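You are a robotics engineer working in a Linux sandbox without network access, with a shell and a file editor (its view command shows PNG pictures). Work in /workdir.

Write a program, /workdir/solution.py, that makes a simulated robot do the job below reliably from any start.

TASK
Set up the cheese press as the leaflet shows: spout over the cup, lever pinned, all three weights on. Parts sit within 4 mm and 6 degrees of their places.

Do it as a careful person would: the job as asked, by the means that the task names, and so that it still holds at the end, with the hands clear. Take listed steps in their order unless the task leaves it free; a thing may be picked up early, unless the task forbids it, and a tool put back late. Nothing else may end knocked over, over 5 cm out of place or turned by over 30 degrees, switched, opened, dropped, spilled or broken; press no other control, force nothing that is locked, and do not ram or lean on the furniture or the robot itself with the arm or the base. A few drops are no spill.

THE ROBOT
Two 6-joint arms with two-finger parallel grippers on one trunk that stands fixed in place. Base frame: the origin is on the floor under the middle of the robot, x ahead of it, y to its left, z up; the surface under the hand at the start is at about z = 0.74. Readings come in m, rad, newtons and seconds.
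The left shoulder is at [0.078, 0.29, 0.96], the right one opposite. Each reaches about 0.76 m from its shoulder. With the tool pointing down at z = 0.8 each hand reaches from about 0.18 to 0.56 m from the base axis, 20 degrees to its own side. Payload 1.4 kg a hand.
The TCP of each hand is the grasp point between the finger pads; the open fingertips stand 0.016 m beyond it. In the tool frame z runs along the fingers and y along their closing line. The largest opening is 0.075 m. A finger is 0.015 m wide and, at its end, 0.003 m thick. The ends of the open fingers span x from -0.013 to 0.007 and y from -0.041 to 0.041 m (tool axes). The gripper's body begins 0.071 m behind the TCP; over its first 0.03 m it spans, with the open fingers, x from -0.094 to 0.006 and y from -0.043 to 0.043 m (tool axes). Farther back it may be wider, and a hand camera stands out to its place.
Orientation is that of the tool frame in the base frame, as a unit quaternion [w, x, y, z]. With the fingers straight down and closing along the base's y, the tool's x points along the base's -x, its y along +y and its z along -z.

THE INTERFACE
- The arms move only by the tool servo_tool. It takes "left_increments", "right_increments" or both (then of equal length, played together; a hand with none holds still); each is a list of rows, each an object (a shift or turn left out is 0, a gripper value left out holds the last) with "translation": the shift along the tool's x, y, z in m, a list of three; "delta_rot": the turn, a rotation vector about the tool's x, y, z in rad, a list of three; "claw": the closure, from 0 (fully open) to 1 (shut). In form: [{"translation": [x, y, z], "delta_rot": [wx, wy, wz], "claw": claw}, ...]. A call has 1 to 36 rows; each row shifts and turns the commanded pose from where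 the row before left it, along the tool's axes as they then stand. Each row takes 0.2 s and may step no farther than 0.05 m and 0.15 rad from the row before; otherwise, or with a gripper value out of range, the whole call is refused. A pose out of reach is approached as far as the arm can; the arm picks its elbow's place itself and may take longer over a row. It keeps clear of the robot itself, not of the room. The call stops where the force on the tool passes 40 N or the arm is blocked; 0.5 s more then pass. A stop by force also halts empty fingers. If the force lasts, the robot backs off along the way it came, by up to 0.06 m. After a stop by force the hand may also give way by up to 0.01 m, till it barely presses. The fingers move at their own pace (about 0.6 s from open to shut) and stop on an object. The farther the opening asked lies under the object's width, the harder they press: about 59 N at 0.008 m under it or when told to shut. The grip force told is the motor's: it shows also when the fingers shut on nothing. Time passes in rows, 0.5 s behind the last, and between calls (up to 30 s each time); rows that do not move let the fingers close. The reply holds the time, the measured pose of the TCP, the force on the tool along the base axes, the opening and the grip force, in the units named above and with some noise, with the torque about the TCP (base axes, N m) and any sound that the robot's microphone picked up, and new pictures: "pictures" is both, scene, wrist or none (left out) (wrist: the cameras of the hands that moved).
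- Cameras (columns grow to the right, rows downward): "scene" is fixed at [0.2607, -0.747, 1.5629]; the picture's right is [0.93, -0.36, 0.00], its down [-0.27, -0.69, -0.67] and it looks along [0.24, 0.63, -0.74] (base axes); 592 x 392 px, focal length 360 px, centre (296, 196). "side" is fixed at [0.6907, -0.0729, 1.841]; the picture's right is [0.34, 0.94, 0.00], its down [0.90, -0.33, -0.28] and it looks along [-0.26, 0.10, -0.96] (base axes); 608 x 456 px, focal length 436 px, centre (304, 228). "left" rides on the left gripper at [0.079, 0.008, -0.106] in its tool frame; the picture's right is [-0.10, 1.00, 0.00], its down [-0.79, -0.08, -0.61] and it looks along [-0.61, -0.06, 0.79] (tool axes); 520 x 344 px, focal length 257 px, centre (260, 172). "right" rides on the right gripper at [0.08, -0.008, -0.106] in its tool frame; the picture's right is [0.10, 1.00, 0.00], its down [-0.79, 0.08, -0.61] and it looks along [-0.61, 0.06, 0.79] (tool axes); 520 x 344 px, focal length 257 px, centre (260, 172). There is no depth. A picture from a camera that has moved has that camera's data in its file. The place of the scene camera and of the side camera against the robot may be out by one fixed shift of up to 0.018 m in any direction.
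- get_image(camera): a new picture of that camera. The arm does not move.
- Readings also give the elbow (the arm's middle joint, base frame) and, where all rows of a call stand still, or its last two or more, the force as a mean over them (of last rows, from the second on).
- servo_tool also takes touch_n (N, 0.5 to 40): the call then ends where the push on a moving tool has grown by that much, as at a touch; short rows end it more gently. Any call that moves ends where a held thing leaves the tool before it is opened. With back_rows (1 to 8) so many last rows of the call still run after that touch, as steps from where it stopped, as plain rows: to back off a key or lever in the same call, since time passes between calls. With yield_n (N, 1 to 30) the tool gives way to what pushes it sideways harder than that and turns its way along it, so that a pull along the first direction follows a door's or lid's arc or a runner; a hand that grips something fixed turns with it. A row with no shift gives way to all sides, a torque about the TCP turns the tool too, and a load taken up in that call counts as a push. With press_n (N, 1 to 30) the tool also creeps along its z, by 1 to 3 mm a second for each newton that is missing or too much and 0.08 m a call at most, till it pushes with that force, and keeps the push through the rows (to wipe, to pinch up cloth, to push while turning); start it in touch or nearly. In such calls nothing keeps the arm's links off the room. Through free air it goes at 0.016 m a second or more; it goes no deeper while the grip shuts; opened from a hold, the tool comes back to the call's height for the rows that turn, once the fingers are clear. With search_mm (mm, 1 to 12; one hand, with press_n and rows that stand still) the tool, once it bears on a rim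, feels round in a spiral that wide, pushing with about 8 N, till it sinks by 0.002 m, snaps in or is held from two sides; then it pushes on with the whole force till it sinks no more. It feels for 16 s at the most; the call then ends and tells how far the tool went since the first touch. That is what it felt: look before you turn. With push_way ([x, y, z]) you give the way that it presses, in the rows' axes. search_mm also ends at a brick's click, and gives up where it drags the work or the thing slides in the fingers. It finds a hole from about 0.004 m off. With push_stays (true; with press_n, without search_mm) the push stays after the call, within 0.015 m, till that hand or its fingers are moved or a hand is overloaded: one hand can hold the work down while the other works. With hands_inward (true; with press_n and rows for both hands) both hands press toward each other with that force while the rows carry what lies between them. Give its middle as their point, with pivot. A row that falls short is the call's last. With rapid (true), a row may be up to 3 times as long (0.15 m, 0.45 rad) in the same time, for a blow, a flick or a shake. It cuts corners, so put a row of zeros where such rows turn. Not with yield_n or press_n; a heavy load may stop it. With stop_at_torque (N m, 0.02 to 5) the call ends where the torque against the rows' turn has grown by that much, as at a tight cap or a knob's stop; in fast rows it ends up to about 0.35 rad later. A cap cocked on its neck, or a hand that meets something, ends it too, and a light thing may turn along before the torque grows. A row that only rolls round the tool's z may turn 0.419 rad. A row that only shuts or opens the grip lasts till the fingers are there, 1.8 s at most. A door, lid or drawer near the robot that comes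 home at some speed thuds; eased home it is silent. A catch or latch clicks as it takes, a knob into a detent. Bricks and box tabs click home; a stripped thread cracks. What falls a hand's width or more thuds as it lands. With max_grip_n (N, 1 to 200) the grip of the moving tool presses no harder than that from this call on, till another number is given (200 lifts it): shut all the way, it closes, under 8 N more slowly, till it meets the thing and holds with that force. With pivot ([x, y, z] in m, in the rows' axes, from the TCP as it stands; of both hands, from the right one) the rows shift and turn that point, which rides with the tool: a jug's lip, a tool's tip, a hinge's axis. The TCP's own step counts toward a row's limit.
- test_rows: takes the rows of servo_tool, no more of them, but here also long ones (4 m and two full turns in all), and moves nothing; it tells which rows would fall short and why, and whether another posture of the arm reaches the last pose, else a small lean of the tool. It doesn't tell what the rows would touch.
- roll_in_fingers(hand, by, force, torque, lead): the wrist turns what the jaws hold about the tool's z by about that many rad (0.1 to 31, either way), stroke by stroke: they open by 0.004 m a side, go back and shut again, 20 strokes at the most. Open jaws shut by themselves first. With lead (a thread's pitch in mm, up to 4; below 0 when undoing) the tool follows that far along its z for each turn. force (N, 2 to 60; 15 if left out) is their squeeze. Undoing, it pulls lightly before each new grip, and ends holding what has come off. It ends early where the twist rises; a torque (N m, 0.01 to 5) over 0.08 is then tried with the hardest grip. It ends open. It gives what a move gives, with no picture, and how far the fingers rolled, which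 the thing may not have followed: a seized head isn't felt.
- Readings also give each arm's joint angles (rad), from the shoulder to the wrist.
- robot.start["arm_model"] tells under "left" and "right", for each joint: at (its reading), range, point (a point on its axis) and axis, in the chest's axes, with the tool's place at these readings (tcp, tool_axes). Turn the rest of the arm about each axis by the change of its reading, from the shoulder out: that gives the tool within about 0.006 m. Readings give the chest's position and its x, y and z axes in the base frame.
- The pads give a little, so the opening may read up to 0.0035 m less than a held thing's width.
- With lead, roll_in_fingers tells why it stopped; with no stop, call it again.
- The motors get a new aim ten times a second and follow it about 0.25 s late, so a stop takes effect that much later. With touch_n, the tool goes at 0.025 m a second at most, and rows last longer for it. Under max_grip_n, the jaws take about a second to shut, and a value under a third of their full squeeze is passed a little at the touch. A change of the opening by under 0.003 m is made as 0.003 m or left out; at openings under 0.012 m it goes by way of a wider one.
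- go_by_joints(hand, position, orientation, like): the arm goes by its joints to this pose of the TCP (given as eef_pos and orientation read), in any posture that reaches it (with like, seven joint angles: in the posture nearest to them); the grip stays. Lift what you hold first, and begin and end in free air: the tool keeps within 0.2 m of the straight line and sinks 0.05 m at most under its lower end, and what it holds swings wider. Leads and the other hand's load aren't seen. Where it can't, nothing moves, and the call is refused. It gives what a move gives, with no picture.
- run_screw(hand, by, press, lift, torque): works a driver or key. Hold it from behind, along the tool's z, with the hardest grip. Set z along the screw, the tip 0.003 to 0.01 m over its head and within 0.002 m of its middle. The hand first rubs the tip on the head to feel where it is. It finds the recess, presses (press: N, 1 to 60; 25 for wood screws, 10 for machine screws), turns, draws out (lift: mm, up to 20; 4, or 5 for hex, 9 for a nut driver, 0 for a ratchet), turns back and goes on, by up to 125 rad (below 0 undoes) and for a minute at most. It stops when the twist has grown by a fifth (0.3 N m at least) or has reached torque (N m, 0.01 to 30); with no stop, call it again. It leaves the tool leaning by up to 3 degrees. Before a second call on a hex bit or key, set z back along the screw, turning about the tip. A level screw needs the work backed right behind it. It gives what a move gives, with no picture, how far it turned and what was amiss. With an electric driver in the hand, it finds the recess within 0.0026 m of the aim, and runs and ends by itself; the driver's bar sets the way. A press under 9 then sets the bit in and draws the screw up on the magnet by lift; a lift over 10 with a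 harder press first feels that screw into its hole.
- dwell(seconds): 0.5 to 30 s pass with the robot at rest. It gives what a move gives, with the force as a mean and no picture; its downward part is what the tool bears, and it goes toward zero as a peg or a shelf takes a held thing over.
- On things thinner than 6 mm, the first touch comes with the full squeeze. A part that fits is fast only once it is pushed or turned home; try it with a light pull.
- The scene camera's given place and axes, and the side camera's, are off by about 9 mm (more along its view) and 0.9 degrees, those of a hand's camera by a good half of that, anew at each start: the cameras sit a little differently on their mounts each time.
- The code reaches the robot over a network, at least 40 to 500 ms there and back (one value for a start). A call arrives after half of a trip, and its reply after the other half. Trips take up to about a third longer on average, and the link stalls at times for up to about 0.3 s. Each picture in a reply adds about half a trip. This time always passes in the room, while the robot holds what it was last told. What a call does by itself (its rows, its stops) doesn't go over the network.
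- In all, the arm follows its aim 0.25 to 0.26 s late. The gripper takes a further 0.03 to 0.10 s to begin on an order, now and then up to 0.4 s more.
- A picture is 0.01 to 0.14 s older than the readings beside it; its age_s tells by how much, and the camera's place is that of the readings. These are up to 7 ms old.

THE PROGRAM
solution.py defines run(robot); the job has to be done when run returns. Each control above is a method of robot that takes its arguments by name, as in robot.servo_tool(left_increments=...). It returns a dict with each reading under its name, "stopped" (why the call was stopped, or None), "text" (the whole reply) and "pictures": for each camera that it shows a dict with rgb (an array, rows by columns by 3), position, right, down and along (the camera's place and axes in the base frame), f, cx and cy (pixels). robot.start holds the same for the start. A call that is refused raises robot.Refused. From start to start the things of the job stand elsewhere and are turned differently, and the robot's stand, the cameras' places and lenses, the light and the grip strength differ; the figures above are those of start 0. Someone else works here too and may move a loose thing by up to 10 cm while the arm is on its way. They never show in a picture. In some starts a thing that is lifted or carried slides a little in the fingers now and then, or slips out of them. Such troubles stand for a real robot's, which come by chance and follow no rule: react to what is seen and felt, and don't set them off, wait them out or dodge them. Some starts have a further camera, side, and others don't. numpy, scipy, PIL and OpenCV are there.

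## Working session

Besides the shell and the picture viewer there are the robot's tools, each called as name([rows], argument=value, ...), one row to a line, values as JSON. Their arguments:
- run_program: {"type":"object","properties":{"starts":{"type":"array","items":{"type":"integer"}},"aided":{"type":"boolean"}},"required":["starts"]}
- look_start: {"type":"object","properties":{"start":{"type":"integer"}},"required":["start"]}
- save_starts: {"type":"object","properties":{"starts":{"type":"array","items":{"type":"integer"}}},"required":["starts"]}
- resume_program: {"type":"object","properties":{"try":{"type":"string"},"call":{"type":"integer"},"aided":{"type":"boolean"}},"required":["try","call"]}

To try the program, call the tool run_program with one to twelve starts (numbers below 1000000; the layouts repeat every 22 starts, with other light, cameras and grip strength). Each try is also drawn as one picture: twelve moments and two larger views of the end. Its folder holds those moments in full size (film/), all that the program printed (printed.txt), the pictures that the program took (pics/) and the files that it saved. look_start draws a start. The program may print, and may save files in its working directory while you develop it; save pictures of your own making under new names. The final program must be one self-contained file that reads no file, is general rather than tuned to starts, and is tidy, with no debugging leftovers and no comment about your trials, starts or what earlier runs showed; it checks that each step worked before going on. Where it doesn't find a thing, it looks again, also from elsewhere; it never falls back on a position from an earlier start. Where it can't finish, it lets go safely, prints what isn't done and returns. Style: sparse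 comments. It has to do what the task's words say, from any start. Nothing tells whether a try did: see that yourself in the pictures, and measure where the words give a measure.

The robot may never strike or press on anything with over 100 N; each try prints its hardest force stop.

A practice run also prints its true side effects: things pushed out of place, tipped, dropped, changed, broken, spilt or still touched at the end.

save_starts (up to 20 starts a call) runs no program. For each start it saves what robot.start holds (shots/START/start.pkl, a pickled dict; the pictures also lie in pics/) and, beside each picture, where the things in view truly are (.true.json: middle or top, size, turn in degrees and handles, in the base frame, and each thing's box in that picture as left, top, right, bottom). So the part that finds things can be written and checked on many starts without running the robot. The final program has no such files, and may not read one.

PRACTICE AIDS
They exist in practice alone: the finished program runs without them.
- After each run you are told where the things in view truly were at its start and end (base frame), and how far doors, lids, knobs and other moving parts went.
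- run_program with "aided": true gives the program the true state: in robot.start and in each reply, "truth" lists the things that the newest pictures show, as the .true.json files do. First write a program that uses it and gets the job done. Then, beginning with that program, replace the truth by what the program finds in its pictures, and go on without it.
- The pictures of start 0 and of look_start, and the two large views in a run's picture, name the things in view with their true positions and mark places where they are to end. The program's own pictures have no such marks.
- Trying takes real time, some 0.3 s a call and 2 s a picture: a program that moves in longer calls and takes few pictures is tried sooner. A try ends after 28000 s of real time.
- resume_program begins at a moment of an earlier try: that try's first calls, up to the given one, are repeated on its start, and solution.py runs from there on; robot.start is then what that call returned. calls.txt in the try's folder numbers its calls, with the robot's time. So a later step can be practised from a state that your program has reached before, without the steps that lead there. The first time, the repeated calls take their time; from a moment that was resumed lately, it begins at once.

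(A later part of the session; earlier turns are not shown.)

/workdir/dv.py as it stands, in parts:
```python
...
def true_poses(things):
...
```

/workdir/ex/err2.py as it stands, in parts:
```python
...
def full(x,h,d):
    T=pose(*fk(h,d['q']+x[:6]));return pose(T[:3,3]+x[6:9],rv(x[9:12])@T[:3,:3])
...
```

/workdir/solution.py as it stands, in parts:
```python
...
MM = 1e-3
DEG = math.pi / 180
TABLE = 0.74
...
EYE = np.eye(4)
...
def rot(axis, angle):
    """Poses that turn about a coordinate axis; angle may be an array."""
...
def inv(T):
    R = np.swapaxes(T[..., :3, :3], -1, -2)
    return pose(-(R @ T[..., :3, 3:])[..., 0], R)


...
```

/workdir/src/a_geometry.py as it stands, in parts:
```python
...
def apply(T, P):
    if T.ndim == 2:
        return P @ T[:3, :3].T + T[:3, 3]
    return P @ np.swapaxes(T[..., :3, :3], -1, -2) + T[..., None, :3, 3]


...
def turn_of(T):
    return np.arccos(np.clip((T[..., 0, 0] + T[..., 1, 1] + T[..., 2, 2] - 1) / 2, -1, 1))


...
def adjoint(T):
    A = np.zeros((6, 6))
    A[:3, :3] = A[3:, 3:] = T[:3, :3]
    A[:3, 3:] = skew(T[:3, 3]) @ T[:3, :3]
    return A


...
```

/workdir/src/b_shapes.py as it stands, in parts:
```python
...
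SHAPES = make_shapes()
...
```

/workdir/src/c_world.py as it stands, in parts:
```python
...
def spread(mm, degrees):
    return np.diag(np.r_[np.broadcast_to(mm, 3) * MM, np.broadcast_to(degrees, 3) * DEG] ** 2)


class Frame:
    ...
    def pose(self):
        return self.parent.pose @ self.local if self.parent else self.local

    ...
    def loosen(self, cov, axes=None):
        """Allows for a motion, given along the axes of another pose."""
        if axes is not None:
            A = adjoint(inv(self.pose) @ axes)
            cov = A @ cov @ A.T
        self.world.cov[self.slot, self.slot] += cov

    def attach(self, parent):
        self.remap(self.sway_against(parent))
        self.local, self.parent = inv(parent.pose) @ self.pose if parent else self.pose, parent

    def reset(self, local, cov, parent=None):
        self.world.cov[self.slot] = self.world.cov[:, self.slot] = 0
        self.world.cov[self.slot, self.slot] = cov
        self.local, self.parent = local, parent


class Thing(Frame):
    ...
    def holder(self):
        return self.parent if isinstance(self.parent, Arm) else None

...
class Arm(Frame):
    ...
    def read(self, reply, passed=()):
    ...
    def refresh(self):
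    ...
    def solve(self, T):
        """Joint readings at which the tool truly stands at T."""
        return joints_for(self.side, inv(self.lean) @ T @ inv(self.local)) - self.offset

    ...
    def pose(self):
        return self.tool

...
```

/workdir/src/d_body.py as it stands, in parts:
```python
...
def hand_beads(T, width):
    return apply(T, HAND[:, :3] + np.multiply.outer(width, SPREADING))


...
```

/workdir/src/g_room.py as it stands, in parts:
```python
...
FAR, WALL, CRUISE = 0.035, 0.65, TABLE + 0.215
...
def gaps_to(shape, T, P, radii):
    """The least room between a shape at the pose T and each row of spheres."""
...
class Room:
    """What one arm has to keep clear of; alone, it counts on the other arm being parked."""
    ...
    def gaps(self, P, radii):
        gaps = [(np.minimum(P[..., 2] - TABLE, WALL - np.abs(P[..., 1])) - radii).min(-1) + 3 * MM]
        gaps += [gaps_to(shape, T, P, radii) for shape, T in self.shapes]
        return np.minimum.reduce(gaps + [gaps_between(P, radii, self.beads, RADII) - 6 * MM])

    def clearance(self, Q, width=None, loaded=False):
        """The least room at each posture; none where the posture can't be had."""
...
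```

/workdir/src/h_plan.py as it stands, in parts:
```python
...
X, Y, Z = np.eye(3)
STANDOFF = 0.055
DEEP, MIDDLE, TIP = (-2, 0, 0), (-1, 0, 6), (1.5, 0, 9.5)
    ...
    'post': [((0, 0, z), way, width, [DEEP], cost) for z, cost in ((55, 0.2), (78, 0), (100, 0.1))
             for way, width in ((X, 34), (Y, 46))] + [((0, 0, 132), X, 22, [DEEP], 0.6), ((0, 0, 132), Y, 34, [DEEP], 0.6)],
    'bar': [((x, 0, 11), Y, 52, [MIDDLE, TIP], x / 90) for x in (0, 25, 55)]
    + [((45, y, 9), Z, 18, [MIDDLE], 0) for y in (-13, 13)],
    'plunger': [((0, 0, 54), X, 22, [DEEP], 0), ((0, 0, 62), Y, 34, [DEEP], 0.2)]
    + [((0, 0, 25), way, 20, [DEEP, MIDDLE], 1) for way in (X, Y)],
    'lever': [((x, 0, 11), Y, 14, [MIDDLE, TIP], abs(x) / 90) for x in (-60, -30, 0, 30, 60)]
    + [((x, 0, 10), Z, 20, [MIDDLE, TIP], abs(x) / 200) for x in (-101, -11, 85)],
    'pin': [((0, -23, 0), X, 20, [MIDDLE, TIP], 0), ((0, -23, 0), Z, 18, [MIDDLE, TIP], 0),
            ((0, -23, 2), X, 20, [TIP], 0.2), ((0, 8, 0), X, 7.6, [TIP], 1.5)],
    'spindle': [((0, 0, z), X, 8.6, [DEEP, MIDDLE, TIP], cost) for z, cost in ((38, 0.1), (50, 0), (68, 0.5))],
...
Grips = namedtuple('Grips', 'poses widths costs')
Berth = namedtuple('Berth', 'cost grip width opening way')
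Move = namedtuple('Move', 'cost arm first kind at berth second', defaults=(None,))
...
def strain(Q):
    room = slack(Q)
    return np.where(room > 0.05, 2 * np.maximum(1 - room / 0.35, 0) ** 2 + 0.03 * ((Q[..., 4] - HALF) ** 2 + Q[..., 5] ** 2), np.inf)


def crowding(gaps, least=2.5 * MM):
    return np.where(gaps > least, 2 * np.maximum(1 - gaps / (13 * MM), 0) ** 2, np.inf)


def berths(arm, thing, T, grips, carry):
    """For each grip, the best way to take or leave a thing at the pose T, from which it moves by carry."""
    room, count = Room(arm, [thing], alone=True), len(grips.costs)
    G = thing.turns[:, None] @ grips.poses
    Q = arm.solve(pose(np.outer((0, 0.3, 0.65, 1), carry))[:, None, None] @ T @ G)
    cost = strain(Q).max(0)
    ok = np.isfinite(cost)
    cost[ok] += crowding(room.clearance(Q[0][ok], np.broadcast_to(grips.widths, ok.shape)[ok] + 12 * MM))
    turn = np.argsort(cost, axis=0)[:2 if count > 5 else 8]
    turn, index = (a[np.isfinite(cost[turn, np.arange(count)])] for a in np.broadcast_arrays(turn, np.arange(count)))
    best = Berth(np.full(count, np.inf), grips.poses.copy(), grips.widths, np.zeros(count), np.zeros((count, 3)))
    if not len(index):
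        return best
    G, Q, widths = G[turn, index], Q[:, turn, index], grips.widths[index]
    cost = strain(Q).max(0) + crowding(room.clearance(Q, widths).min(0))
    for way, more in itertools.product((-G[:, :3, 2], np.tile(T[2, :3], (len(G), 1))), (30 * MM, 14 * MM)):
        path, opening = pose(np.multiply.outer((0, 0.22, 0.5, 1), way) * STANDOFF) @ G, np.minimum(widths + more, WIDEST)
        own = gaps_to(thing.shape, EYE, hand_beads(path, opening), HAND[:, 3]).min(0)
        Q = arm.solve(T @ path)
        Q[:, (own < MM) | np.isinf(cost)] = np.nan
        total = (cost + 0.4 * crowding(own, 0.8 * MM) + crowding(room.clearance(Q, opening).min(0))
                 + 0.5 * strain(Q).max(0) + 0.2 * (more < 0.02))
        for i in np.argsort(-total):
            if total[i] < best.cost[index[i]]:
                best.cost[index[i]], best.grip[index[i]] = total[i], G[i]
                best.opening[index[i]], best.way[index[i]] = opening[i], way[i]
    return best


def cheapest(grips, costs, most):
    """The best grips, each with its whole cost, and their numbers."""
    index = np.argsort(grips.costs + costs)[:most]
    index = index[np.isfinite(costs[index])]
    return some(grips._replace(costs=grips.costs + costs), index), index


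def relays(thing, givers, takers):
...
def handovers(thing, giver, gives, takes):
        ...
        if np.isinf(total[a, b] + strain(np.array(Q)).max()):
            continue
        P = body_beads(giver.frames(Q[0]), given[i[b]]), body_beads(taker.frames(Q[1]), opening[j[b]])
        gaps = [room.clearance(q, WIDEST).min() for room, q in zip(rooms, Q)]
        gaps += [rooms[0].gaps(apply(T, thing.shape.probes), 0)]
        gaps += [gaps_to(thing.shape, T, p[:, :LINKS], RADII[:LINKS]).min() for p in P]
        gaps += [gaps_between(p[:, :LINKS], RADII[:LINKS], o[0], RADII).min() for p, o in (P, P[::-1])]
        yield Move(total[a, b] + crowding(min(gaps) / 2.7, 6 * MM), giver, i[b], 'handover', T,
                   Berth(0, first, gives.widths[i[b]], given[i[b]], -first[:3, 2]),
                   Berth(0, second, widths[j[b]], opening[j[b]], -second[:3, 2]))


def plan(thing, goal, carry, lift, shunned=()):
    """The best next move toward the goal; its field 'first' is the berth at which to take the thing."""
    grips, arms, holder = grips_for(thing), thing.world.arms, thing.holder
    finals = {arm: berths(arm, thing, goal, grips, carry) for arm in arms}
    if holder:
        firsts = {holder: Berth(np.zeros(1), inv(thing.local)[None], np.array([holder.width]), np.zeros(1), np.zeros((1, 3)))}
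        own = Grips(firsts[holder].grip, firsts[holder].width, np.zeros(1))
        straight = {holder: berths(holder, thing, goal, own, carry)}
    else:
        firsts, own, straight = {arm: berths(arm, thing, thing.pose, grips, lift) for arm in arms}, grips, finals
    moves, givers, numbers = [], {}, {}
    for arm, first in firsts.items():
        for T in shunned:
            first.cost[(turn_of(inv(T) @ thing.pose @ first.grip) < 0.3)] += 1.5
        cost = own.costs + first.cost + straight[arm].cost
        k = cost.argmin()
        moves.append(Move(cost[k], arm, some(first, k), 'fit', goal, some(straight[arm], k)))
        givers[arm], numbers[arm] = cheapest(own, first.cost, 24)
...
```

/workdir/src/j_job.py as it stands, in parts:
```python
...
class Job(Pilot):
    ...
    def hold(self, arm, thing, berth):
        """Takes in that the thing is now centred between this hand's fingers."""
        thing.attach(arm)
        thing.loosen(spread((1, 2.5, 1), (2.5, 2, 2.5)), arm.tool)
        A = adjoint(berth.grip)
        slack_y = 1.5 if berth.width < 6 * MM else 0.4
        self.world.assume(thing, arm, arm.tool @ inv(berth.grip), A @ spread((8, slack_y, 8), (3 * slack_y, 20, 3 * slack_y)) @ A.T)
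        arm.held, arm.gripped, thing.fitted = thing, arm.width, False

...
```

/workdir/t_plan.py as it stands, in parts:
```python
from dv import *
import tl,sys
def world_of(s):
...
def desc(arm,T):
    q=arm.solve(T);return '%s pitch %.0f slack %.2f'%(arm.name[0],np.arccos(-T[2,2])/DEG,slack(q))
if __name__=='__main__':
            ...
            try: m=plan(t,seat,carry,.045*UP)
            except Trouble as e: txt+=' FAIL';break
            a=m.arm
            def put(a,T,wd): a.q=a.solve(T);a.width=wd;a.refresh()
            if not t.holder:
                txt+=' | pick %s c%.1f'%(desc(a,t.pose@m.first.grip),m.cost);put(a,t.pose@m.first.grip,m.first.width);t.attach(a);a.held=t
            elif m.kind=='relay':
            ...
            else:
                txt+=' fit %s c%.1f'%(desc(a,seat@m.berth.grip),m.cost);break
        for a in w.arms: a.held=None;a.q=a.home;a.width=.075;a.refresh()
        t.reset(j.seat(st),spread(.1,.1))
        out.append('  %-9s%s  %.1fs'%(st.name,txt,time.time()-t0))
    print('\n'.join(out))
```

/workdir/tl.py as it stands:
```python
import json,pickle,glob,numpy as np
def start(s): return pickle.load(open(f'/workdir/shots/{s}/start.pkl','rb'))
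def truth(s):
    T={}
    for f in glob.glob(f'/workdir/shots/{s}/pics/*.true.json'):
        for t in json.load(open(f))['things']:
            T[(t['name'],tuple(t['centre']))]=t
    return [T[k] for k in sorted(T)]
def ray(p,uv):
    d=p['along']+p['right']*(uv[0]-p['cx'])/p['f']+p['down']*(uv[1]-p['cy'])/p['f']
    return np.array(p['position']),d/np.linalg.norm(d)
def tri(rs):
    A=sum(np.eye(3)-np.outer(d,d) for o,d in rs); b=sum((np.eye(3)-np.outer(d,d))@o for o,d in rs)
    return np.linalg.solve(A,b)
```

```bash
cd /workdir && export OMP_NUM_THREADS=1 OPENBLAS_NUM_THREADS=1; sed -i "s/return '%s pitch %.0f slack %.2f'%(arm.name\[0\],np.arccos(-T\[2,2\])\/DEG,slack(q))/return '%s%.0f'%(arm.name[0].upper(),np.arccos(-T[2,2])\/DEG)/; s/' | pick %s c%.1f'/' %s(%.1f)'/; s/' fit %s c%.1f'/'>%s(%.1f)'/; s/out.append('  %-9s%s  %.1fs'%(st.name,txt,time.time()-t0))/out.append(st.name[:3]+txt)/; s/print('\\\\n'.join(out))/print(' | '.join(out))/" t_plan.py; (python t_plan.py 0 1 2 3 4 5 6 7 8 9 10 > /tmp/a.txt 2>&1 & python t_plan.py 11 12 13 14 15 16 17 18 19 20 21 > /tmp/b.txt 2>&1; wait; cat /tmp/a.txt /tmp/b.txt)
```

```text
L0 base [0.49 0.08] | cup L15(1.0)>L15(0.7) | pan L0(2.9)>L0(1.7) | mol L30(0.8)>L30(0.3) | fol L15(1.2)>L15(0.8) | pos R60(0.2)>R60(0.1) | bar L45(4.5) HAND>R60(0.4) | plu R45(1.4)>R45(1.8) | lev R15(5.4) HAND>L90(0.2) | pin R15(8.2) HAND>L60(1.2) | spi R60(0.1)>R60(0.0) | wei R45(2.1)>R45(0.7) | wei R30(2.7)>R30(1.2) | wei R45(2.6)>R45(1.1)
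L1 base [0.56 0.13] | cup L15(1.0)>L15(0.8) | pan L30(3.5)>L30(2.5) | mol L30(0.8)>L30(0.2) | fol L30(1.4)>L30(0.9) | pos R75(1.3)>R75(1.1) | bar L45(5.7) HAND>R90(0.8) | plu FAIL | lev R15(5.4) HAND>L90(0.1) | pin L0(6.7) HAND>R103(0.8) | spi R45(0.0)>R45(0.0) | wei R45(2.1)>R45(0.7) | wei R45(2.5) FAIL | wei R45(2.6)>R45(1.1)
L2 base [0.61 0.02] | cup L45(1.0)>L44(1.9) | pan L45(3.2)>L45(2.1) | mol L45(1.0)>L45(0.4) | fol R45(1.6)>R45(1.2) | pos R60(0.5)>R60(0.4) | bar R0(5.6) HAND>L90(0.8) | plu FAIL | lev R15(5.4) HAND>L90(0.1) | pin L0(6.7) HAND>R90(1.3) | spi R60(0.0)>R60(0.0) | wei R45(2.0)>R45(0.6) | wei R45(2.5)>R45(1.2) | wei R45(2.5)>R45(1.1)
L3 base [0.53 0.16] | cup L15(1.0)>L15(0.7) | pan L45(3.5) FAIL | mol L30(0.8)>L30(0.4) | fol L15(1.2)>L15(0.8) | pos L45(0.9)>L44(0.1) | bar L45(5.7) HAND>R90(0.7) | plu FAIL | lev R15(5.5) HAND>L90(0.3) | pin L15(7.6) HAND>R90(1.4) | spi R60(0.0)>R60(0.1) | wei R45(2.0)>R45(0.6) | wei R45(2.6)>R45(1.1) | wei R45(2.5) RELAY R45(2.5)>R45(0.9)
L4 base [0.53 0.06] | cup L15(1.0)>L15(0.8) | pan L15(3.2)>L15(2.0) | mol L30(0.8)>L30(0.2) | fol L30(1.4)>L30(1.0) | pos L75(4.5) RELAY R60(0.3)>R60(0.1) | bar R30(6.4) HAND>L60(0.7) | plu R45(3.5) RELAY L45(1.4)>L45(1.8) | lev R30(5.3)>R30(1.8) | pin L45(7.2) HAND>R75(0.9) | spi R38(2.8)>R90(0.1) | wei R45(2.0)>R45(0.6) | wei R45(2.5)>R45(1.1) | wei R45(2.5)>R45(1.1)
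L5 base [ 0.49 -0.02] | cup L15(1.0)>L15(0.8) | pan R45(3.3) HAND>L60(1.7) | mol L30(0.8)>L30(0.3) | fol L30(1.4)>L30(1.1) | pos R60(0.5)>R60(0.4) | bar R30(2.8)>R30(1.2) | plu FAIL | lev R15(4.3)>R15(1.8) | pin R0(7.9) HAND>L75(0.8) | spi R60(0.0)>R60(0.0) | wei R45(2.0)>R45(0.6) | wei R45(2.6)>R45(1.2) | wei R30(2.7)>R30(1.2)
L6 base [0.57 0.05] | cup L15(1.0)>L15(0.8) | pan L15(3.4) FAIL | mol L30(0.8)>L30(0.4) | fol L30(1.4)>L30(1.0) | pos FAIL | bar R0(5.9) HAND>L90(1.1) | plu FAIL | lev R15(6.0) HAND>L90(0.2) | pin R45(7.0) HAND>L75(0.7) | spi R60(0.0)>R60(0.1) | wei R45(2.0)>R45(0.6) | wei R45(2.5)>R45(1.1) | wei FAIL
L7 base [0.55 0.12] | cup L15(1.0)>L15(0.8) | pan L30(3.6) FAIL | mol L30(0.8)>L30(0.4) | fol L30(1.4)>L30(0.9) | pos R60(0.2)>R60(0.1) | bar L45(5.7) HAND>R90(0.8) | plu FAIL | lev R15(5.5) HAND>L90(1.1) | pin R15(5.3)>R61(2.9) | spi R39(4.6) RELAY R41(0.0)>R90(0.0) | wei R45(2.1)>R45(0.6) | wei R45(2.6)>R45(1.1) | wei R45(2.5)>R45(1.1)
L8 base [0.5  0.13] | cup R45(1.1)>R45(1.7) | pan L0(2.8)>L0(1.9) | mol L45(1.0)>L45(0.4) | fol L15(1.2)>L15(0.8) | pos R60(0.2)>R60(0.1) | bar L45(4.6) HAND>R60(0.4) | plu R30(3.2) RELAY L45(1.1)>L45(1.9) | lev R15(5.8) HAND>L90(0.2) | pin L0(7.3) HAND>R90(1.3) | spi R60(0.0)>R60(0.0) | wei R45(2.1)>R45(0.6) | wei R15(9.0) RELAY L45(2.5) FAIL | wei L45(2.5) RELAY L45(2.5)>L45(1.0)
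L9 base [0.51 0.1 ] | cup R15(1.0)>R15(1.3) | pan L15(3.3)>L15(2.0) | mol L45(1.0)>L44(0.5) | fol L15(1.2)>L15(0.9) | pos R60(0.5)>R60(0.4) | bar L30(3.3)>L30(1.5) | plu R15(3.0) RELAY L45(1.0)>L45(1.4) | lev R15(6.0) HAND>L90(0.8) | pin L45(7.3) HAND>R90(0.4) | spi R34(4.4) RELAY R11(0.0)>R60(0.0) | wei R45(2.0)>R45(0.6) | wei R45(2.6)>R45(1.1) | wei R45(2.5) RELAY R45(2.5)>R45(0.9)
L10 base [0.56 0.14] | cup L15(1.0)>L15(0.7) | pan L0(3.1)>L0(2.9) | mol L30(0.8)>L30(0.4) | fol L30(1.4)>L30(1.0) | pos R60(0.2)>R60(0.1) | bar L30(5.8) HAND>R90(0.7) | plu FAIL | lev R15(5.5) HAND>L90(0.2) | pin R15(4.3)>R61(2.1) | spi R60(0.0)>R59(0.1) | wei R45(2.0)>R45(0.6) | wei R45(2.6)>R45(1.1) | wei R45(2.5)>R45(1.1)
L11 base [0.54 0.06] | cup L15(1.0)>L15(0.8) | pan L15(3.2)>L15(2.3) | mol L30(0.8)>L30(0.3) | fol L30(1.4)>L30(1.0) | pos R60(0.2)>R60(0.1) | bar R30(6.3) HAND>L60(0.7) | plu FAIL | lev R15(5.4) HAND>L90(0.2) | pin L15(7.5) HAND>R90(1.3) | spi R75(2.3)>R74(0.0) | wei R45(2.1)>R45(0.7) | wei R45(2.6)>R45(1.1) | wei R45(2.5)>R45(1.1)
L12 base [0.58 0.13] | cup L15(1.0)>L15(0.8) | pan L45(3.4)>L45(2.1) | mol L30(0.8)>L30(0.2) | fol L30(1.4)>L30(0.9) | pos R60(0.2)>R60(0.1) | bar L45(5.7) HAND>R90(0.7) | plu FAIL | lev R15(5.5) HAND>L90(0.1) | pin L0(7.3) HAND>R90(1.4) | spi R60(0.0)>R60(0.0) | wei R45(2.1)>R45(0.6) | wei R45(2.5) RELAY R45(2.5)>R45(0.9) | wei R45(2.5)>R45(1.1)
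L13 base [ 0.64 -0.01] | cup L45(1.0)>L45(1.4) | pan L0(7.3) HAND>R60(1.7) | mol L45(1.0)>L44(0.5) | fol R45(1.6)>R45(1.2) | pos R60(0.5)>R60(0.4) | bar R0(6.0) HAND>L90(0.8) | plu FAIL | lev FAIL | pin R45(7.0) HAND>L90(0.7) | spi R75(2.4)>R75(0.0) | wei R45(2.5)>R45(1.5) | wei R45(2.5)>R45(1.1) | wei R45(2.5) RELAY R45(2.5)>R45(0.9)
L14 base [ 0.53 -0.03] | cup L15(1.0)>L15(0.9) | pan L45(3.2)>L45(2.7) | mol L45(1.0)>L45(0.4) | fol R30(1.4)>R30(0.8) | pos R60(0.3)>R60(0.1) | bar R45(4.9)>R45(2.8) | plu R45(2.1)>R45(2.5) | lev R15(6.0) HAND>L90(0.2) | pin L45(7.1) HAND>R75(0.8) | spi R60(0.0)>R60(0.0) | wei R45(2.0)>R45(0.6) | wei R45(2.6)>R45(1.1) | wei R45(2.6)>R45(1.1)
L15 base [0.59 0.14] | cup L15(1.0)>L15(1.0) | pan L0(7.2) HAND>R60(1.7) | mol L45(1.0)>L45(0.4) | fol L30(1.4)>L30(0.9) | pos R75(3.4) RELAY L75(0.5)>L75(0.4) | bar R15(7.9) HAND>L90(2.9) | plu FAIL | lev R15(5.3) HAND>L90(0.1) | pin L45(7.3) HAND>R90(0.8) | spi FAIL | wei R45(2.4)>R45(0.9) | wei R45(2.5)>R45(1.4) | wei R45(2.5)>R45(1.3)
L16 base [ 0.64 -0.  ] | cup L45(1.0)>L45(1.0) | pan L45(3.2)>L45(2.6) | mol L45(1.0)>L44(0.5) | fol R45(2.0)>R45(1.7) | pos FAIL | bar R0(6.7) HAND>L90(0.7) | plu FAIL | lev FAIL | pin L15(7.1) HAND>R103(1.0) | spi R25(2.1)>R90(0.1) | wei R45(2.0)>R45(0.6) | wei R45(2.5)>R45(1.1) | wei R45(2.5)>R45(1.2)
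L17 base [0.51 0.09] | cup L30(1.5)>L30(1.8) | pan L15(3.2)>L15(2.1) | mol L30(0.8)>L30(0.4) | fol L15(1.2)>L15(0.7) | pos R60(0.2)>R59(0.1) | bar L45(6.0) HAND>R60(0.4) | plu R0(3.7) RELAY L45(1.7)>L45(1.8) | lev R15(5.4) HAND>L90(0.2) | pin L0(7.1) HAND>R90(1.3) | spi R60(1.5)>R59(0.0) | wei R45(2.0)>R45(0.6) | wei R45(2.6)>R45(1.1) | wei R45(2.6)>R45(1.1)
L18 base [0.59 0.14] | cup L15(1.0)>L15(0.8) | pan L45(3.3)>L45(2.2) | mol L30(0.8)>L30(0.4) | fol L30(1.4)>L30(0.9) | pos FAIL | bar R0(8.2) HAND>L90(2.6) | plu FAIL | lev R15(5.4) HAND>L90(0.1) | pin L45(7.4) HAND>R90(1.4) | spi R45(0.0)>R45(0.0) | wei R45(2.1)>R45(0.6) | wei R45(2.5)>R45(1.1) | wei R45(2.5)>R45(1.1)
L19 base [ 0.48 -0.04] | cup R15(1.0)>R15(1.1) | pan L45(3.8)>L45(2.0) | mol L30(0.8)>L30(0.3) | fol R15(1.2)>R15(0.7) | pos R60(0.6)>R60(0.4) | bar R30(2.8)>R30(0.7) | plu R45(1.0)>R45(1.6) | lev R15(4.3)>R15(1.9) | pin R45(7.5) HAND>L75(0.8) | spi R60(0.0)>R60(0.1) | wei R45(2.0)>R45(0.6) | wei R30(2.7)>R30(1.2) | wei R45(2.6)>R45(1.1)
L20 base [0.62 0.15] | cup L15(1.0)>L15(0.8) | pan L30(3.5) FAIL | mol L30(0.8)>L30(0.3) | fol L30(1.4)>L30(1.0) | pos R75(0.2)>R75(0.1) | bar R0(7.0) HAND>L90(2.3) | plu FAIL | lev R15(5.4) HAND>L90(0.1) | pin L0(7.6) HAND>R90(1.7) | spi R60(0.0)>R60(0.0) | wei R45(2.1)>R45(0.7) | wei R45(2.5)>R45(1.1) | wei R45(2.5) RELAY R45(2.5)>R45(1.1)
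L21 base [0.54 0.01] | cup L15(1.0)>L15(0.8) | pan L15(3.2)>L15(2.1) | mol L30(0.8)>L30(0.4) | fol L30(1.4)>L30(1.0) | pos R75(0.5)>R75(0.4) | bar R0(6.1) HAND>L90(1.2) | plu FAIL | lev R15(6.1) HAND>L90(0.2) | pin R0(7.9) HAND>L75(0.8) | spi R45(0.0)>R45(0.0) | wei R45(2.1)>R45(0.7) | wei R30(2.7)>R30(1.2) | wei R45(2.6)>R45(1.2)
```

```bash
cd /workdir && export OMP_NUM_THREADS=1 OPENBLAS_NUM_THREADS=1; python - <<'E'
from t_plan import *
for s in range(22):
    tp=true_poses(tl.truth(s));print(s,' '.join('%s(%.2f,%.2f,%.0f)'%(k[:3],*apply(tp[k][0],SHAPES[k].middle)[:2],np.arctan2(tp[k][0][1,0],tp[k][0][0,0])/DEG) for k in ('base','bar','lever','post','plunger','spindle','pin') if k in tp))
E
```

```text
0 bas(0.46,0.08,-93) bar(0.35,-0.25,-84) lev(0.43,-0.24,-86) pos(0.66,-0.43,-35) plu(0.58,-0.42,13) spi(0.57,-0.11,150) pin(0.26,0.06,-86)
1 bas(0.53,0.12,-86) bar(0.41,-0.18,-90) lev(0.49,-0.22,-86) pos(0.66,-0.09,-5) plu(0.31,-0.30,-169) spi(0.39,-0.37,156) pin(0.53,0.44,-59)
2 bas(0.57,0.02,-91) bar(0.47,-0.32,99) lev(0.56,-0.31,-88) pos(0.63,-0.17,-78) plu(0.74,-0.34,108) spi(0.62,-0.25,-13) pin(0.37,0.15,-159)
3 bas(0.49,0.16,-90) bar(0.41,-0.25,104) lev(0.49,-0.18,-90) pos(0.66,0.06,-109) plu(0.59,-0.03,-86) spi(0.69,-0.25,-78) pin(0.40,0.23,-107)
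4 bas(0.49,0.06,-90) bar(0.43,-0.29,89) lev(0.52,-0.28,-90) pos(0.68,0.04,-74) plu(0.63,-0.42,-51) spi(0.68,-0.33,96) pin(0.45,0.45,54)
5 bas(0.46,-0.02,-93) bar(0.38,-0.38,-96) lev(0.45,-0.36,-85) pos(0.52,-0.53,-108) plu(0.61,0.03,167) spi(0.60,-0.23,77) pin(0.22,0.09,2)
6 bas(0.54,0.05,-89) bar(0.48,-0.30,-90) lev(0.57,-0.35,-92) pos(0.71,0.01,11) plu(0.62,-0.38,-120) spi(0.67,-0.45,-160) pin(0.34,0.11,102)
7 bas(0.52,0.12,-90) bar(0.41,-0.23,-90) lev(0.52,-0.30,89) pos(0.68,-0.35,-131) plu(0.51,-0.07,85) spi(0.68,-0.28,-108) pin(0.33,0.12,-95)
8 bas(0.47,0.13,-89) bar(0.32,-0.22,-94) lev(0.39,-0.21,-91) pos(0.44,-0.38,158) plu(0.57,-0.19,168) spi(0.57,-0.12,-116) pin(0.53,0.36,-161)
9 bas(0.48,0.10,-79) bar(0.37,-0.27,-91) lev(0.44,-0.27,-91) pos(0.36,-0.11,77) plu(0.27,-0.15,171) spi(0.62,-0.22,138) pin(0.52,0.33,4)
10 bas(0.53,0.14,-96) bar(0.44,-0.16,93) lev(0.52,-0.24,-90) pos(0.65,-0.09,-134) plu(0.36,-0.39,-31) spi(0.73,-0.28,153) pin(0.32,0.09,68)
11 bas(0.51,0.06,-88) bar(0.42,-0.40,94) lev(0.49,-0.26,-93) pos(0.55,-0.13,159) plu(0.44,-0.19,-130) spi(0.80,-0.27,72) pin(0.49,0.26,172)
12 bas(0.55,0.13,-95) bar(0.40,-0.21,82) lev(0.50,-0.24,-95) pos(0.57,-0.06,-4) plu(0.65,-0.13,-141) spi(0.64,-0.28,-55) pin(0.32,0.14,-34)
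13 bas(0.60,-0.01,-90) bar(0.53,-0.31,-90) lev(0.58,-0.37,-92) pos(0.69,-0.45,61) plu(0.77,-0.03,29) spi(0.76,-0.22,85) pin(0.42,-0.04,99)
14 bas(0.50,-0.03,-93) bar(0.44,-0.40,-90) lev(0.49,-0.37,-92) pos(0.55,-0.22,170) plu(0.67,-0.44,164) spi(0.65,-0.22,81) pin(0.32,-0.04,-4)
15 bas(0.56,0.14,-88) bar(0.43,-0.30,-101) lev(0.54,-0.19,-92) pos(0.74,-0.18,39) plu(0.60,-0.06,99) spi(0.71,-0.04,-69) pin(0.39,0.28,70)
16 bas(0.61,0.00,-97) bar(0.53,-0.42,-89) lev(0.58,-0.39,-90) pos(0.54,-0.43,0) plu(0.64,-0.22,-138) spi(0.45,-0.45,-54) pin(0.55,0.15,-92)
17 bas(0.48,0.09,-93) bar(0.42,-0.22,-98) lev(0.50,-0.23,-92) pos(0.66,0.02,20) plu(0.40,-0.37,82) spi(0.77,-0.15,-55) pin(0.32,0.26,-74)
18 bas(0.55,0.14,-95) bar(0.44,-0.19,-93) lev(0.49,-0.18,-90) pos(0.45,-0.09,180) plu(0.66,-0.11,143) spi(0.44,-0.37,-104) pin(0.34,0.15,0)
19 bas(0.44,-0.04,-90) bar(0.37,-0.40,-89) lev(0.43,-0.36,-90) pos(0.53,-0.22,-45) plu(0.58,-0.37,-39) spi(0.64,-0.53,103) pin(0.43,0.15,95)
20 bas(0.59,0.15,-98) bar(0.47,-0.24,-93) lev(0.53,-0.24,-89) pos(0.73,-0.23,46) plu(0.67,-0.09,74) spi(0.60,-0.41,-152) pin(0.37,0.15,-41)
21 bas(0.51,0.02,-92) bar(0.36,-0.32,-88) lev(0.44,-0.38,-86) pos(0.59,-0.20,111) plu(0.57,-0.40,-175) spi(0.36,-0.49,79) pin(0.38,-0.16,-106)
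```

```bash
cd /workdir && export OMP_NUM_THREADS=1 OPENBLAS_NUM_THREADS=1; python - <<'E'
p='src/h_plan.py';s=open(p).read()
a=s.index("def crowding");b=s.index("def cheapest")
s=s[:a]+'''def crowding(gaps, least=2.5 * MM):
    cost = 2 * np.maximum(1 - gaps / (13 * MM), 0) ** 2 + 2 * np.maximum(least - gaps, 0) / MM
    return np.where(gaps > least - 3 * MM, cost, np.inf)


def berths(arm, thing, T, grips, carry, askew=False):
    """For each grip, the best way to take or leave a thing at the pose T, from which it moves by carry."""
    room, count = Room(arm, [thing], alone=True), len(grips.costs)
    angles = np.array((0, -14, 14, -27, 27) if askew and thing.kind in SKEWABLE else (0,)) * DEG
    centre = pose(thing.shape.middle)
    skews = centre @ rot(SKEWABLE.get(thing.kind, 2), np.repeat(angles, len(thing.turns))) @ inv(centre)
    held = np.tile(thing.turns, (len(angles), 1, 1))[:, None] @ grips.poses
    G, extra = skews[:, None] @ held, 9 * np.repeat(angles, len(thing.turns)) ** 2 + 0.5 * (turn_of(skews) > 0.1)
    Q = arm.solve(pose(np.outer((0, 0.3, 0.65, 1), carry))[:, None, None] @ T @ G)
    cost = strain(Q).max(0) + extra[:, None]
    ok = np.isfinite(cost)
    cost[ok] += crowding(room.clearance(Q[0][ok], np.broadcast_to(grips.widths, ok.shape)[ok] + 12 * MM))
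    turn = np.argsort(cost, axis=0)[:3 if count > 5 else 8]
    turn, index = (a[np.isfinite(cost[turn, np.arange(count)])] for a in np.broadcast_arrays(turn, np.arange(count)))
    best = Berth(np.full(count, np.inf), grips.poses.copy(), grips.widths, np.zeros(count), np.zeros((count, 3)),
                 grips.poses.copy())
    if not len(index):
        return best
    G, held, Q, widths = G[turn, index], held[turn, index], Q[:, turn, index], grips.widths[index]
    cost = strain(Q).max(0) + extra[turn] + 0.5 * crowding(room.clearance(Q, widths).min(0))
    for way, more in itertools.product((-G[:, :3, 2], np.tile(T[2, :3], (len(G), 1))), (32 * MM, 15 * MM)):
        path, opening = pose(np.multiply.outer((0, 0.22, 0.5, 1), way) * STANDOFF) @ G, np.minimum(widths + more, WIDEST)
        own = gaps_to(thing.shape, EYE, hand_beads(path, opening), HAND[:, 3]).min(0)
        Q = arm.solve(T @ path)
        Q[:, (own < -2 * MM) | np.isinf(cost)] = np.nan
        total = (cost + 0.4 * crowding(own, MM) + crowding(room.clearance(Q, opening).min(0))
                 + 0.5 * strain(Q).max(0) + 0.2 * (more < 0.02))
        for i in np.flatnonzero(np.isfinite(total)):
            if total[i] < best.cost[index[i]]:
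                for column, values in zip(best, (total, G, widths, opening, way, held)):
                    column[index[i]] = values[i]
    return best


'''+s[b:]
s=s.replace("Berth = namedtuple('Berth', 'cost grip width opening way')","SKEWABLE = {'post': 2, 'plunger': 2, 'lever': 0}  # the axis about which closing fingers may turn it square\nBerth = namedtuple('Berth', 'cost grip width opening way held')")
s=s.replace("-first[:3, 2]),","-first[:3, 2], first),").replace("-second[:3, 2]))","-second[:3, 2], second))")
s=s.replace("""        firsts = {holder: Berth(np.zeros(1), inv(thing.local)[None], np.array([holder.width]), np.zeros(1), np.zeros((1, 3)))}
        own = Grips(firsts[holder].grip, firsts[holder].width, np.zeros(1))
""","""        own = Grips(inv(thing.local)[None], np.array([holder.width]), np.zeros(1))
        firsts = {holder: Berth(np.zeros(1), own.poses, own.widths, own.widths, Z[None], own.poses)}
""")
s=s.replace("berths(arm, thing, thing.pose, grips, lift)","berths(arm, thing, thing.pose, grips, lift, True)")
s=s.replace("""'plunger': [((0, 0, 54), X, 22, [DEEP], 0), ((0, 0, 62), Y, 34, [DEEP], 0.2)]""","""'plunger': [((0, 0, z), way, width, [DEEP], cost) for z, cost in ((56, 0), (62, 0.1), (68, 0.4))
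                for way, width in ((X, 22), (Y, 34))]""")
s=s.replace("[((0, 0, 132), X, 22, [DEEP], 0.6), ((0, 0, 132), Y, 34, [DEEP], 0.6)],","[\n        ((0, 0, z), way, width, [DEEP], cost) for z, cost in ((134, 0.6), (165, 1.5)) for way, width in ((X, 22), (Y, 34))],")
s=s.replace("+ [((45, y, 9), Z, 18, [MIDDLE], 0) for y in (-13, 13)],","+ [((45, y, 9), Z, 18, [MIDDLE], 0) for y in (-13, 13)] + [((110, 0, 11), X, 16.2, [TIP], 2)],")
s=s.replace("""    'pin': [((0, -23, 0), X, 20, [MIDDLE, TIP], 0), ((0, -23, 0), Z, 18, [MIDDLE, TIP], 0),
            ((0, -23, 2), X, 20, [TIP], 0.2), ((0, 8, 0), X, 7.6, [TIP], 1.5)],""","""    'pin': [((0, -25, 0), X, 20, [MIDDLE, TIP], 0), ((0, -25, 0), Z, 18, [MIDDLE, TIP], 0),
            ((0, -25, 1.5), X, 20, [TIP], 0.2), ((0, 8, 0), X, 7.6, [TIP], 2.5)],""")
open(p,'w').write(s)
p='src/g_room.py';s=open(p).read()
s=s.replace("""        gaps = [(np.minimum(P[..., 2] - TABLE, WALL - np.abs(P[..., 1])) - radii).min(-1) + 3 * MM]
""","""        above = (P[..., 2] - radii).min(-1) - TABLE
        gaps = [np.minimum(3 * above + MM, above + 8 * MM), WALL - (np.abs(P[..., 1]) + radii).max(-1)]
""")
open(p,'w').write(s)
p='src/j_job.py';s=open(p).read()
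s=s.replace("A = adjoint(berth.grip)","A = adjoint(berth.held)").replace("arm.tool @ inv(berth.grip), A @","arm.tool @ inv(berth.held), A @")
s=s.replace("thing.loosen(spread((1, 2.5, 1), (2.5, 2, 2.5)), arm.tool)","thing.local = inv(berth.held) @ berth.grip @ thing.local if False else thing.local @ berth.grip @ inv(berth.held)\n        thing.loosen(spread((1, 2.5, 1), (2.5, 2, 2.5)), arm.tool)")
s=s.replace("inv(berth.held) @ berth.grip @ thing.local if False else ","")
open(p,'w').write(s)
p='t_plan.py';s=open(p).read()
s=s.replace("a.width=wd;a.refresh()","a.width=wd;a.refresh();a.q=a.solve(T);a.refresh()").replace("t.attach(a);a.held=t","t.reset(inv(m.first.held),spread(.1,.1),a);a.held=t;txt+='~'*int(turn_of(inv(m.first.held)@m.first.grip)/.2)")
s=s.replace("txt+=' FAIL';break","txt+=' FAIL';bad=True;break").replace("txt=''","txt='';bad=False").replace("        out.append(st.name[:3]+txt)","        if ALL or bad or txt.count('(')>2 or m.cost>3 or txt.count('HAND')>(st.name in('bar','lever')) or '~' in txt: out.append(st.name[:3]+txt)").replace("import tl,sys","import tl,sys,os\nALL=os.environ.get('ALL')")
open(p,'w').write(s)
E
(python t_plan.py 0 1 2 3 4 5 6 7 8 9 10 > /tmp/a.txt 2>&1 & python t_plan.py 11 12 13 14 15 16 17 18 19 20 21 > /tmp/b.txt 2>&1; wait; cat /tmp/a.txt /tmp/b.txt)
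```

```text
L0 base [0.49 0.08] | lev R30(4.5)>R30(3.3) | pin L15(5.3) RELAY L45(0.9)>L45(0.5)
L1 base [0.56 0.13]
L2 base [0.61 0.02]
L3 base [0.53 0.16]
L4 base [0.53 0.06] | pos R60(1.8)~>R60(0.4) | pin L0(3.3) RELAY L45(1.0)>L45(0.5)
L5 base [ 0.49 -0.02] | plu L60(3.4)~~>L60(0.0)
L6 base [0.57 0.05] | pos R75(3.8)~>R75(1.8) | pin R15(3.2) RELAY L45(0.8)>L45(0.5) | wei FAIL
L7 base [0.55 0.12] | pin L0(3.1) RELAY L45(0.8)>L45(0.5) | spi R39(4.6) RELAY R11(0.0)>R60(0.0)
L8 base [0.5  0.13] | wei R15(6.3) RELAY L45(1.0)>L45(0.5)
L9 base [0.51 0.1 ] | pin L30(3.8) RELAY L30(1.1)>L30(0.6) | spi R34(4.0) RELAY R11(0.0)>R60(0.0)
L10 base [0.56 0.14] | plu R0(2.3) RELAY L60(0.3)>L60(0.2)
L11 base [0.54 0.06]
L12 base [0.58 0.13] | plu R45(2.4) RELAY L60(0.3)>L60(0.2)
L13 base [ 0.64 -0.01] | pan L0(5.7) RELAY L45(2.4)>L45(1.6) | plu FAIL | lev R20(10.9)~ HAND>L90(1.0) | pin R15(3.2) RELAY L45(0.8)>L45(0.5)
L14 base [ 0.53 -0.03]
L15 base [0.59 0.14] | pan L0(5.7) RELAY L15(2.3)>L15(1.6) | pos R90(2.1)~>R90(0.2) | pin L0(3.3) RELAY L45(0.9)>L45(0.5)
L16 base [ 0.64 -0.  ] | pos FAIL | plu R45(2.4) RELAY L60(0.3)>L60(0.2) | lev FAIL
L17 base [0.51 0.09] | bar L45(4.5)>L45(3.1) | pin L0(3.1) RELAY L45(0.8)>L45(0.5)
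L18 base [0.59 0.14] | plu R60(2.4) RELAY L60(0.4)>L60(0.2)
L19 base [ 0.48 -0.04] | pin L0(3.1) RELAY R45(0.9)>R45(0.6)
L20 base [0.62 0.15] | plu L60(3.1)~>L60(0.2)
L21 base [0.54 0.01]
```

```bash
cd /workdir && export OMP_NUM_THREADS=1 OPENBLAS_NUM_THREADS=1; python - <<'E'
p='src/h_plan.py';s=open(p).read()
s=s.replace("""    'lever': [((x, 0, 11), Y, 14, [MIDDLE, TIP], abs(x) / 90) for x in (-60, -30, 0, 30, 60)]""","""    'lever': [((x, 0, z), Y, 14, spots, abs(x) / 90 + cost) for x in (-90, -45, 0, 45, 90)
              for z, spots, cost in ((11, [MIDDLE, TIP], 0), (15, [TIP], 0.8))]""")
open(p,'w').write(s)
E
ALL=1 python t_plan.py 13 16 6 8;python - <<'E'
from t_plan import *
for s in range(22):
    tp=true_poses(tl.truth(s));print(s,' '.join('%s(%.2f,%.2f)'%(k[:3],*apply(tp[k][0],SHAPES[k.split()[0]].middle)[:2]) for k in tp if k[:3] in('wei','cup','pan','fol','mol') and (tp[k][0][0,3]<.235 or abs(tp[k][0][1,3])>.5)),end=' | ')
E
```

```text
L13 base [ 0.64 -0.01] | cup L45(0.8)>L45(0.6) | pan L0(5.7) RELAY L45(2.4)>L45(1.6) | mol L45(1.0)>L45(0.2) | fol R45(1.6)>R45(1.1) | pos R60(0.5)>R60(0.4) | bar R0(5.5) HAND>L90(0.8) | plu FAIL | lev R20(7.6)~ HAND>L90(1.0) | pin R15(3.2) RELAY L45(0.8)>L45(0.5) | spi R75(1.5)>R75(0.0) | wei R45(1.3)>R45(0.8) | wei R45(1.0)>R45(0.5) | wei R45(1.0)>R45(0.5)
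L16 base [ 0.64 -0.  ] | cup L45(0.8)>L45(0.6) | pan L45(2.4)>L45(1.6) | mol L45(1.0)>L45(0.2) | fol R45(2.0)>R45(1.5) | pos FAIL | bar R0(6.5) HAND>L90(0.6) | plu R45(2.4) RELAY L60(0.3)>L60(0.2) | lev R30(6.9) HAND>L90(0.9) | pin L45(0.8)>L45(0.5) | spi R25(1.4)>R90(0.1) | wei R45(0.8)>R45(0.3) | wei R45(1.0)>R45(0.5) | wei R45(1.0)>R45(0.5)
L6 base [0.57 0.05] | cup L15(0.8)>L15(0.6) | pan L15(2.5)>L15(1.7) | mol L30(0.8)>L30(0.2) | fol L30(1.4)>L30(0.9) | pos R75(3.8)~>R75(1.8) | bar R0(5.2) HAND>L90(1.0) | plu R60(0.4)>R60(0.3) | lev R15(4.8) HAND>L90(0.2) | pin R15(3.2) RELAY L45(0.8)>L45(0.5) | spi R60(0.0)>R60(0.0) | wei R45(0.7)>R45(0.3) | wei R45(1.0)>R45(0.5) | wei FAIL
L8 base [0.5  0.13] | cup R45(0.9)>R45(0.6) | pan L0(2.1)>L0(1.4) | mol L45(1.0)>L45(0.2) | fol L15(1.2)>L15(0.7) | pos R60(0.2)>R60(0.1) | bar L45(3.2)>L45(2.5) | plu R60(0.5)>R60(0.3) | lev R45(2.8)>R45(0.1) | pin L45(1.0)>L45(0.5) | spi R60(0.0)>R60(0.0) | wei R45(0.8)>R45(0.3) | wei R15(6.3) RELAY L45(1.0)>L45(0.5) | wei L45(1.0)>L45(0.5)
0  | 1  | 2 wei(0.50,-0.54) wei(0.38,-0.54) | 3  | 4  | 5 wei(0.30,-0.56) | 6  | 7  | 8 wei(0.21,-0.30) wei(0.23,-0.17) cup(0.23,0.22) | 9  | 10  | 11  | 12  | 13  | 14 wei(0.39,-0.58) | 15 pan(0.49,0.55) | 16  | 17  | 18  | 19 wei(0.34,-0.58) | 20  | 21 wei(0.24,-0.51) | 
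```

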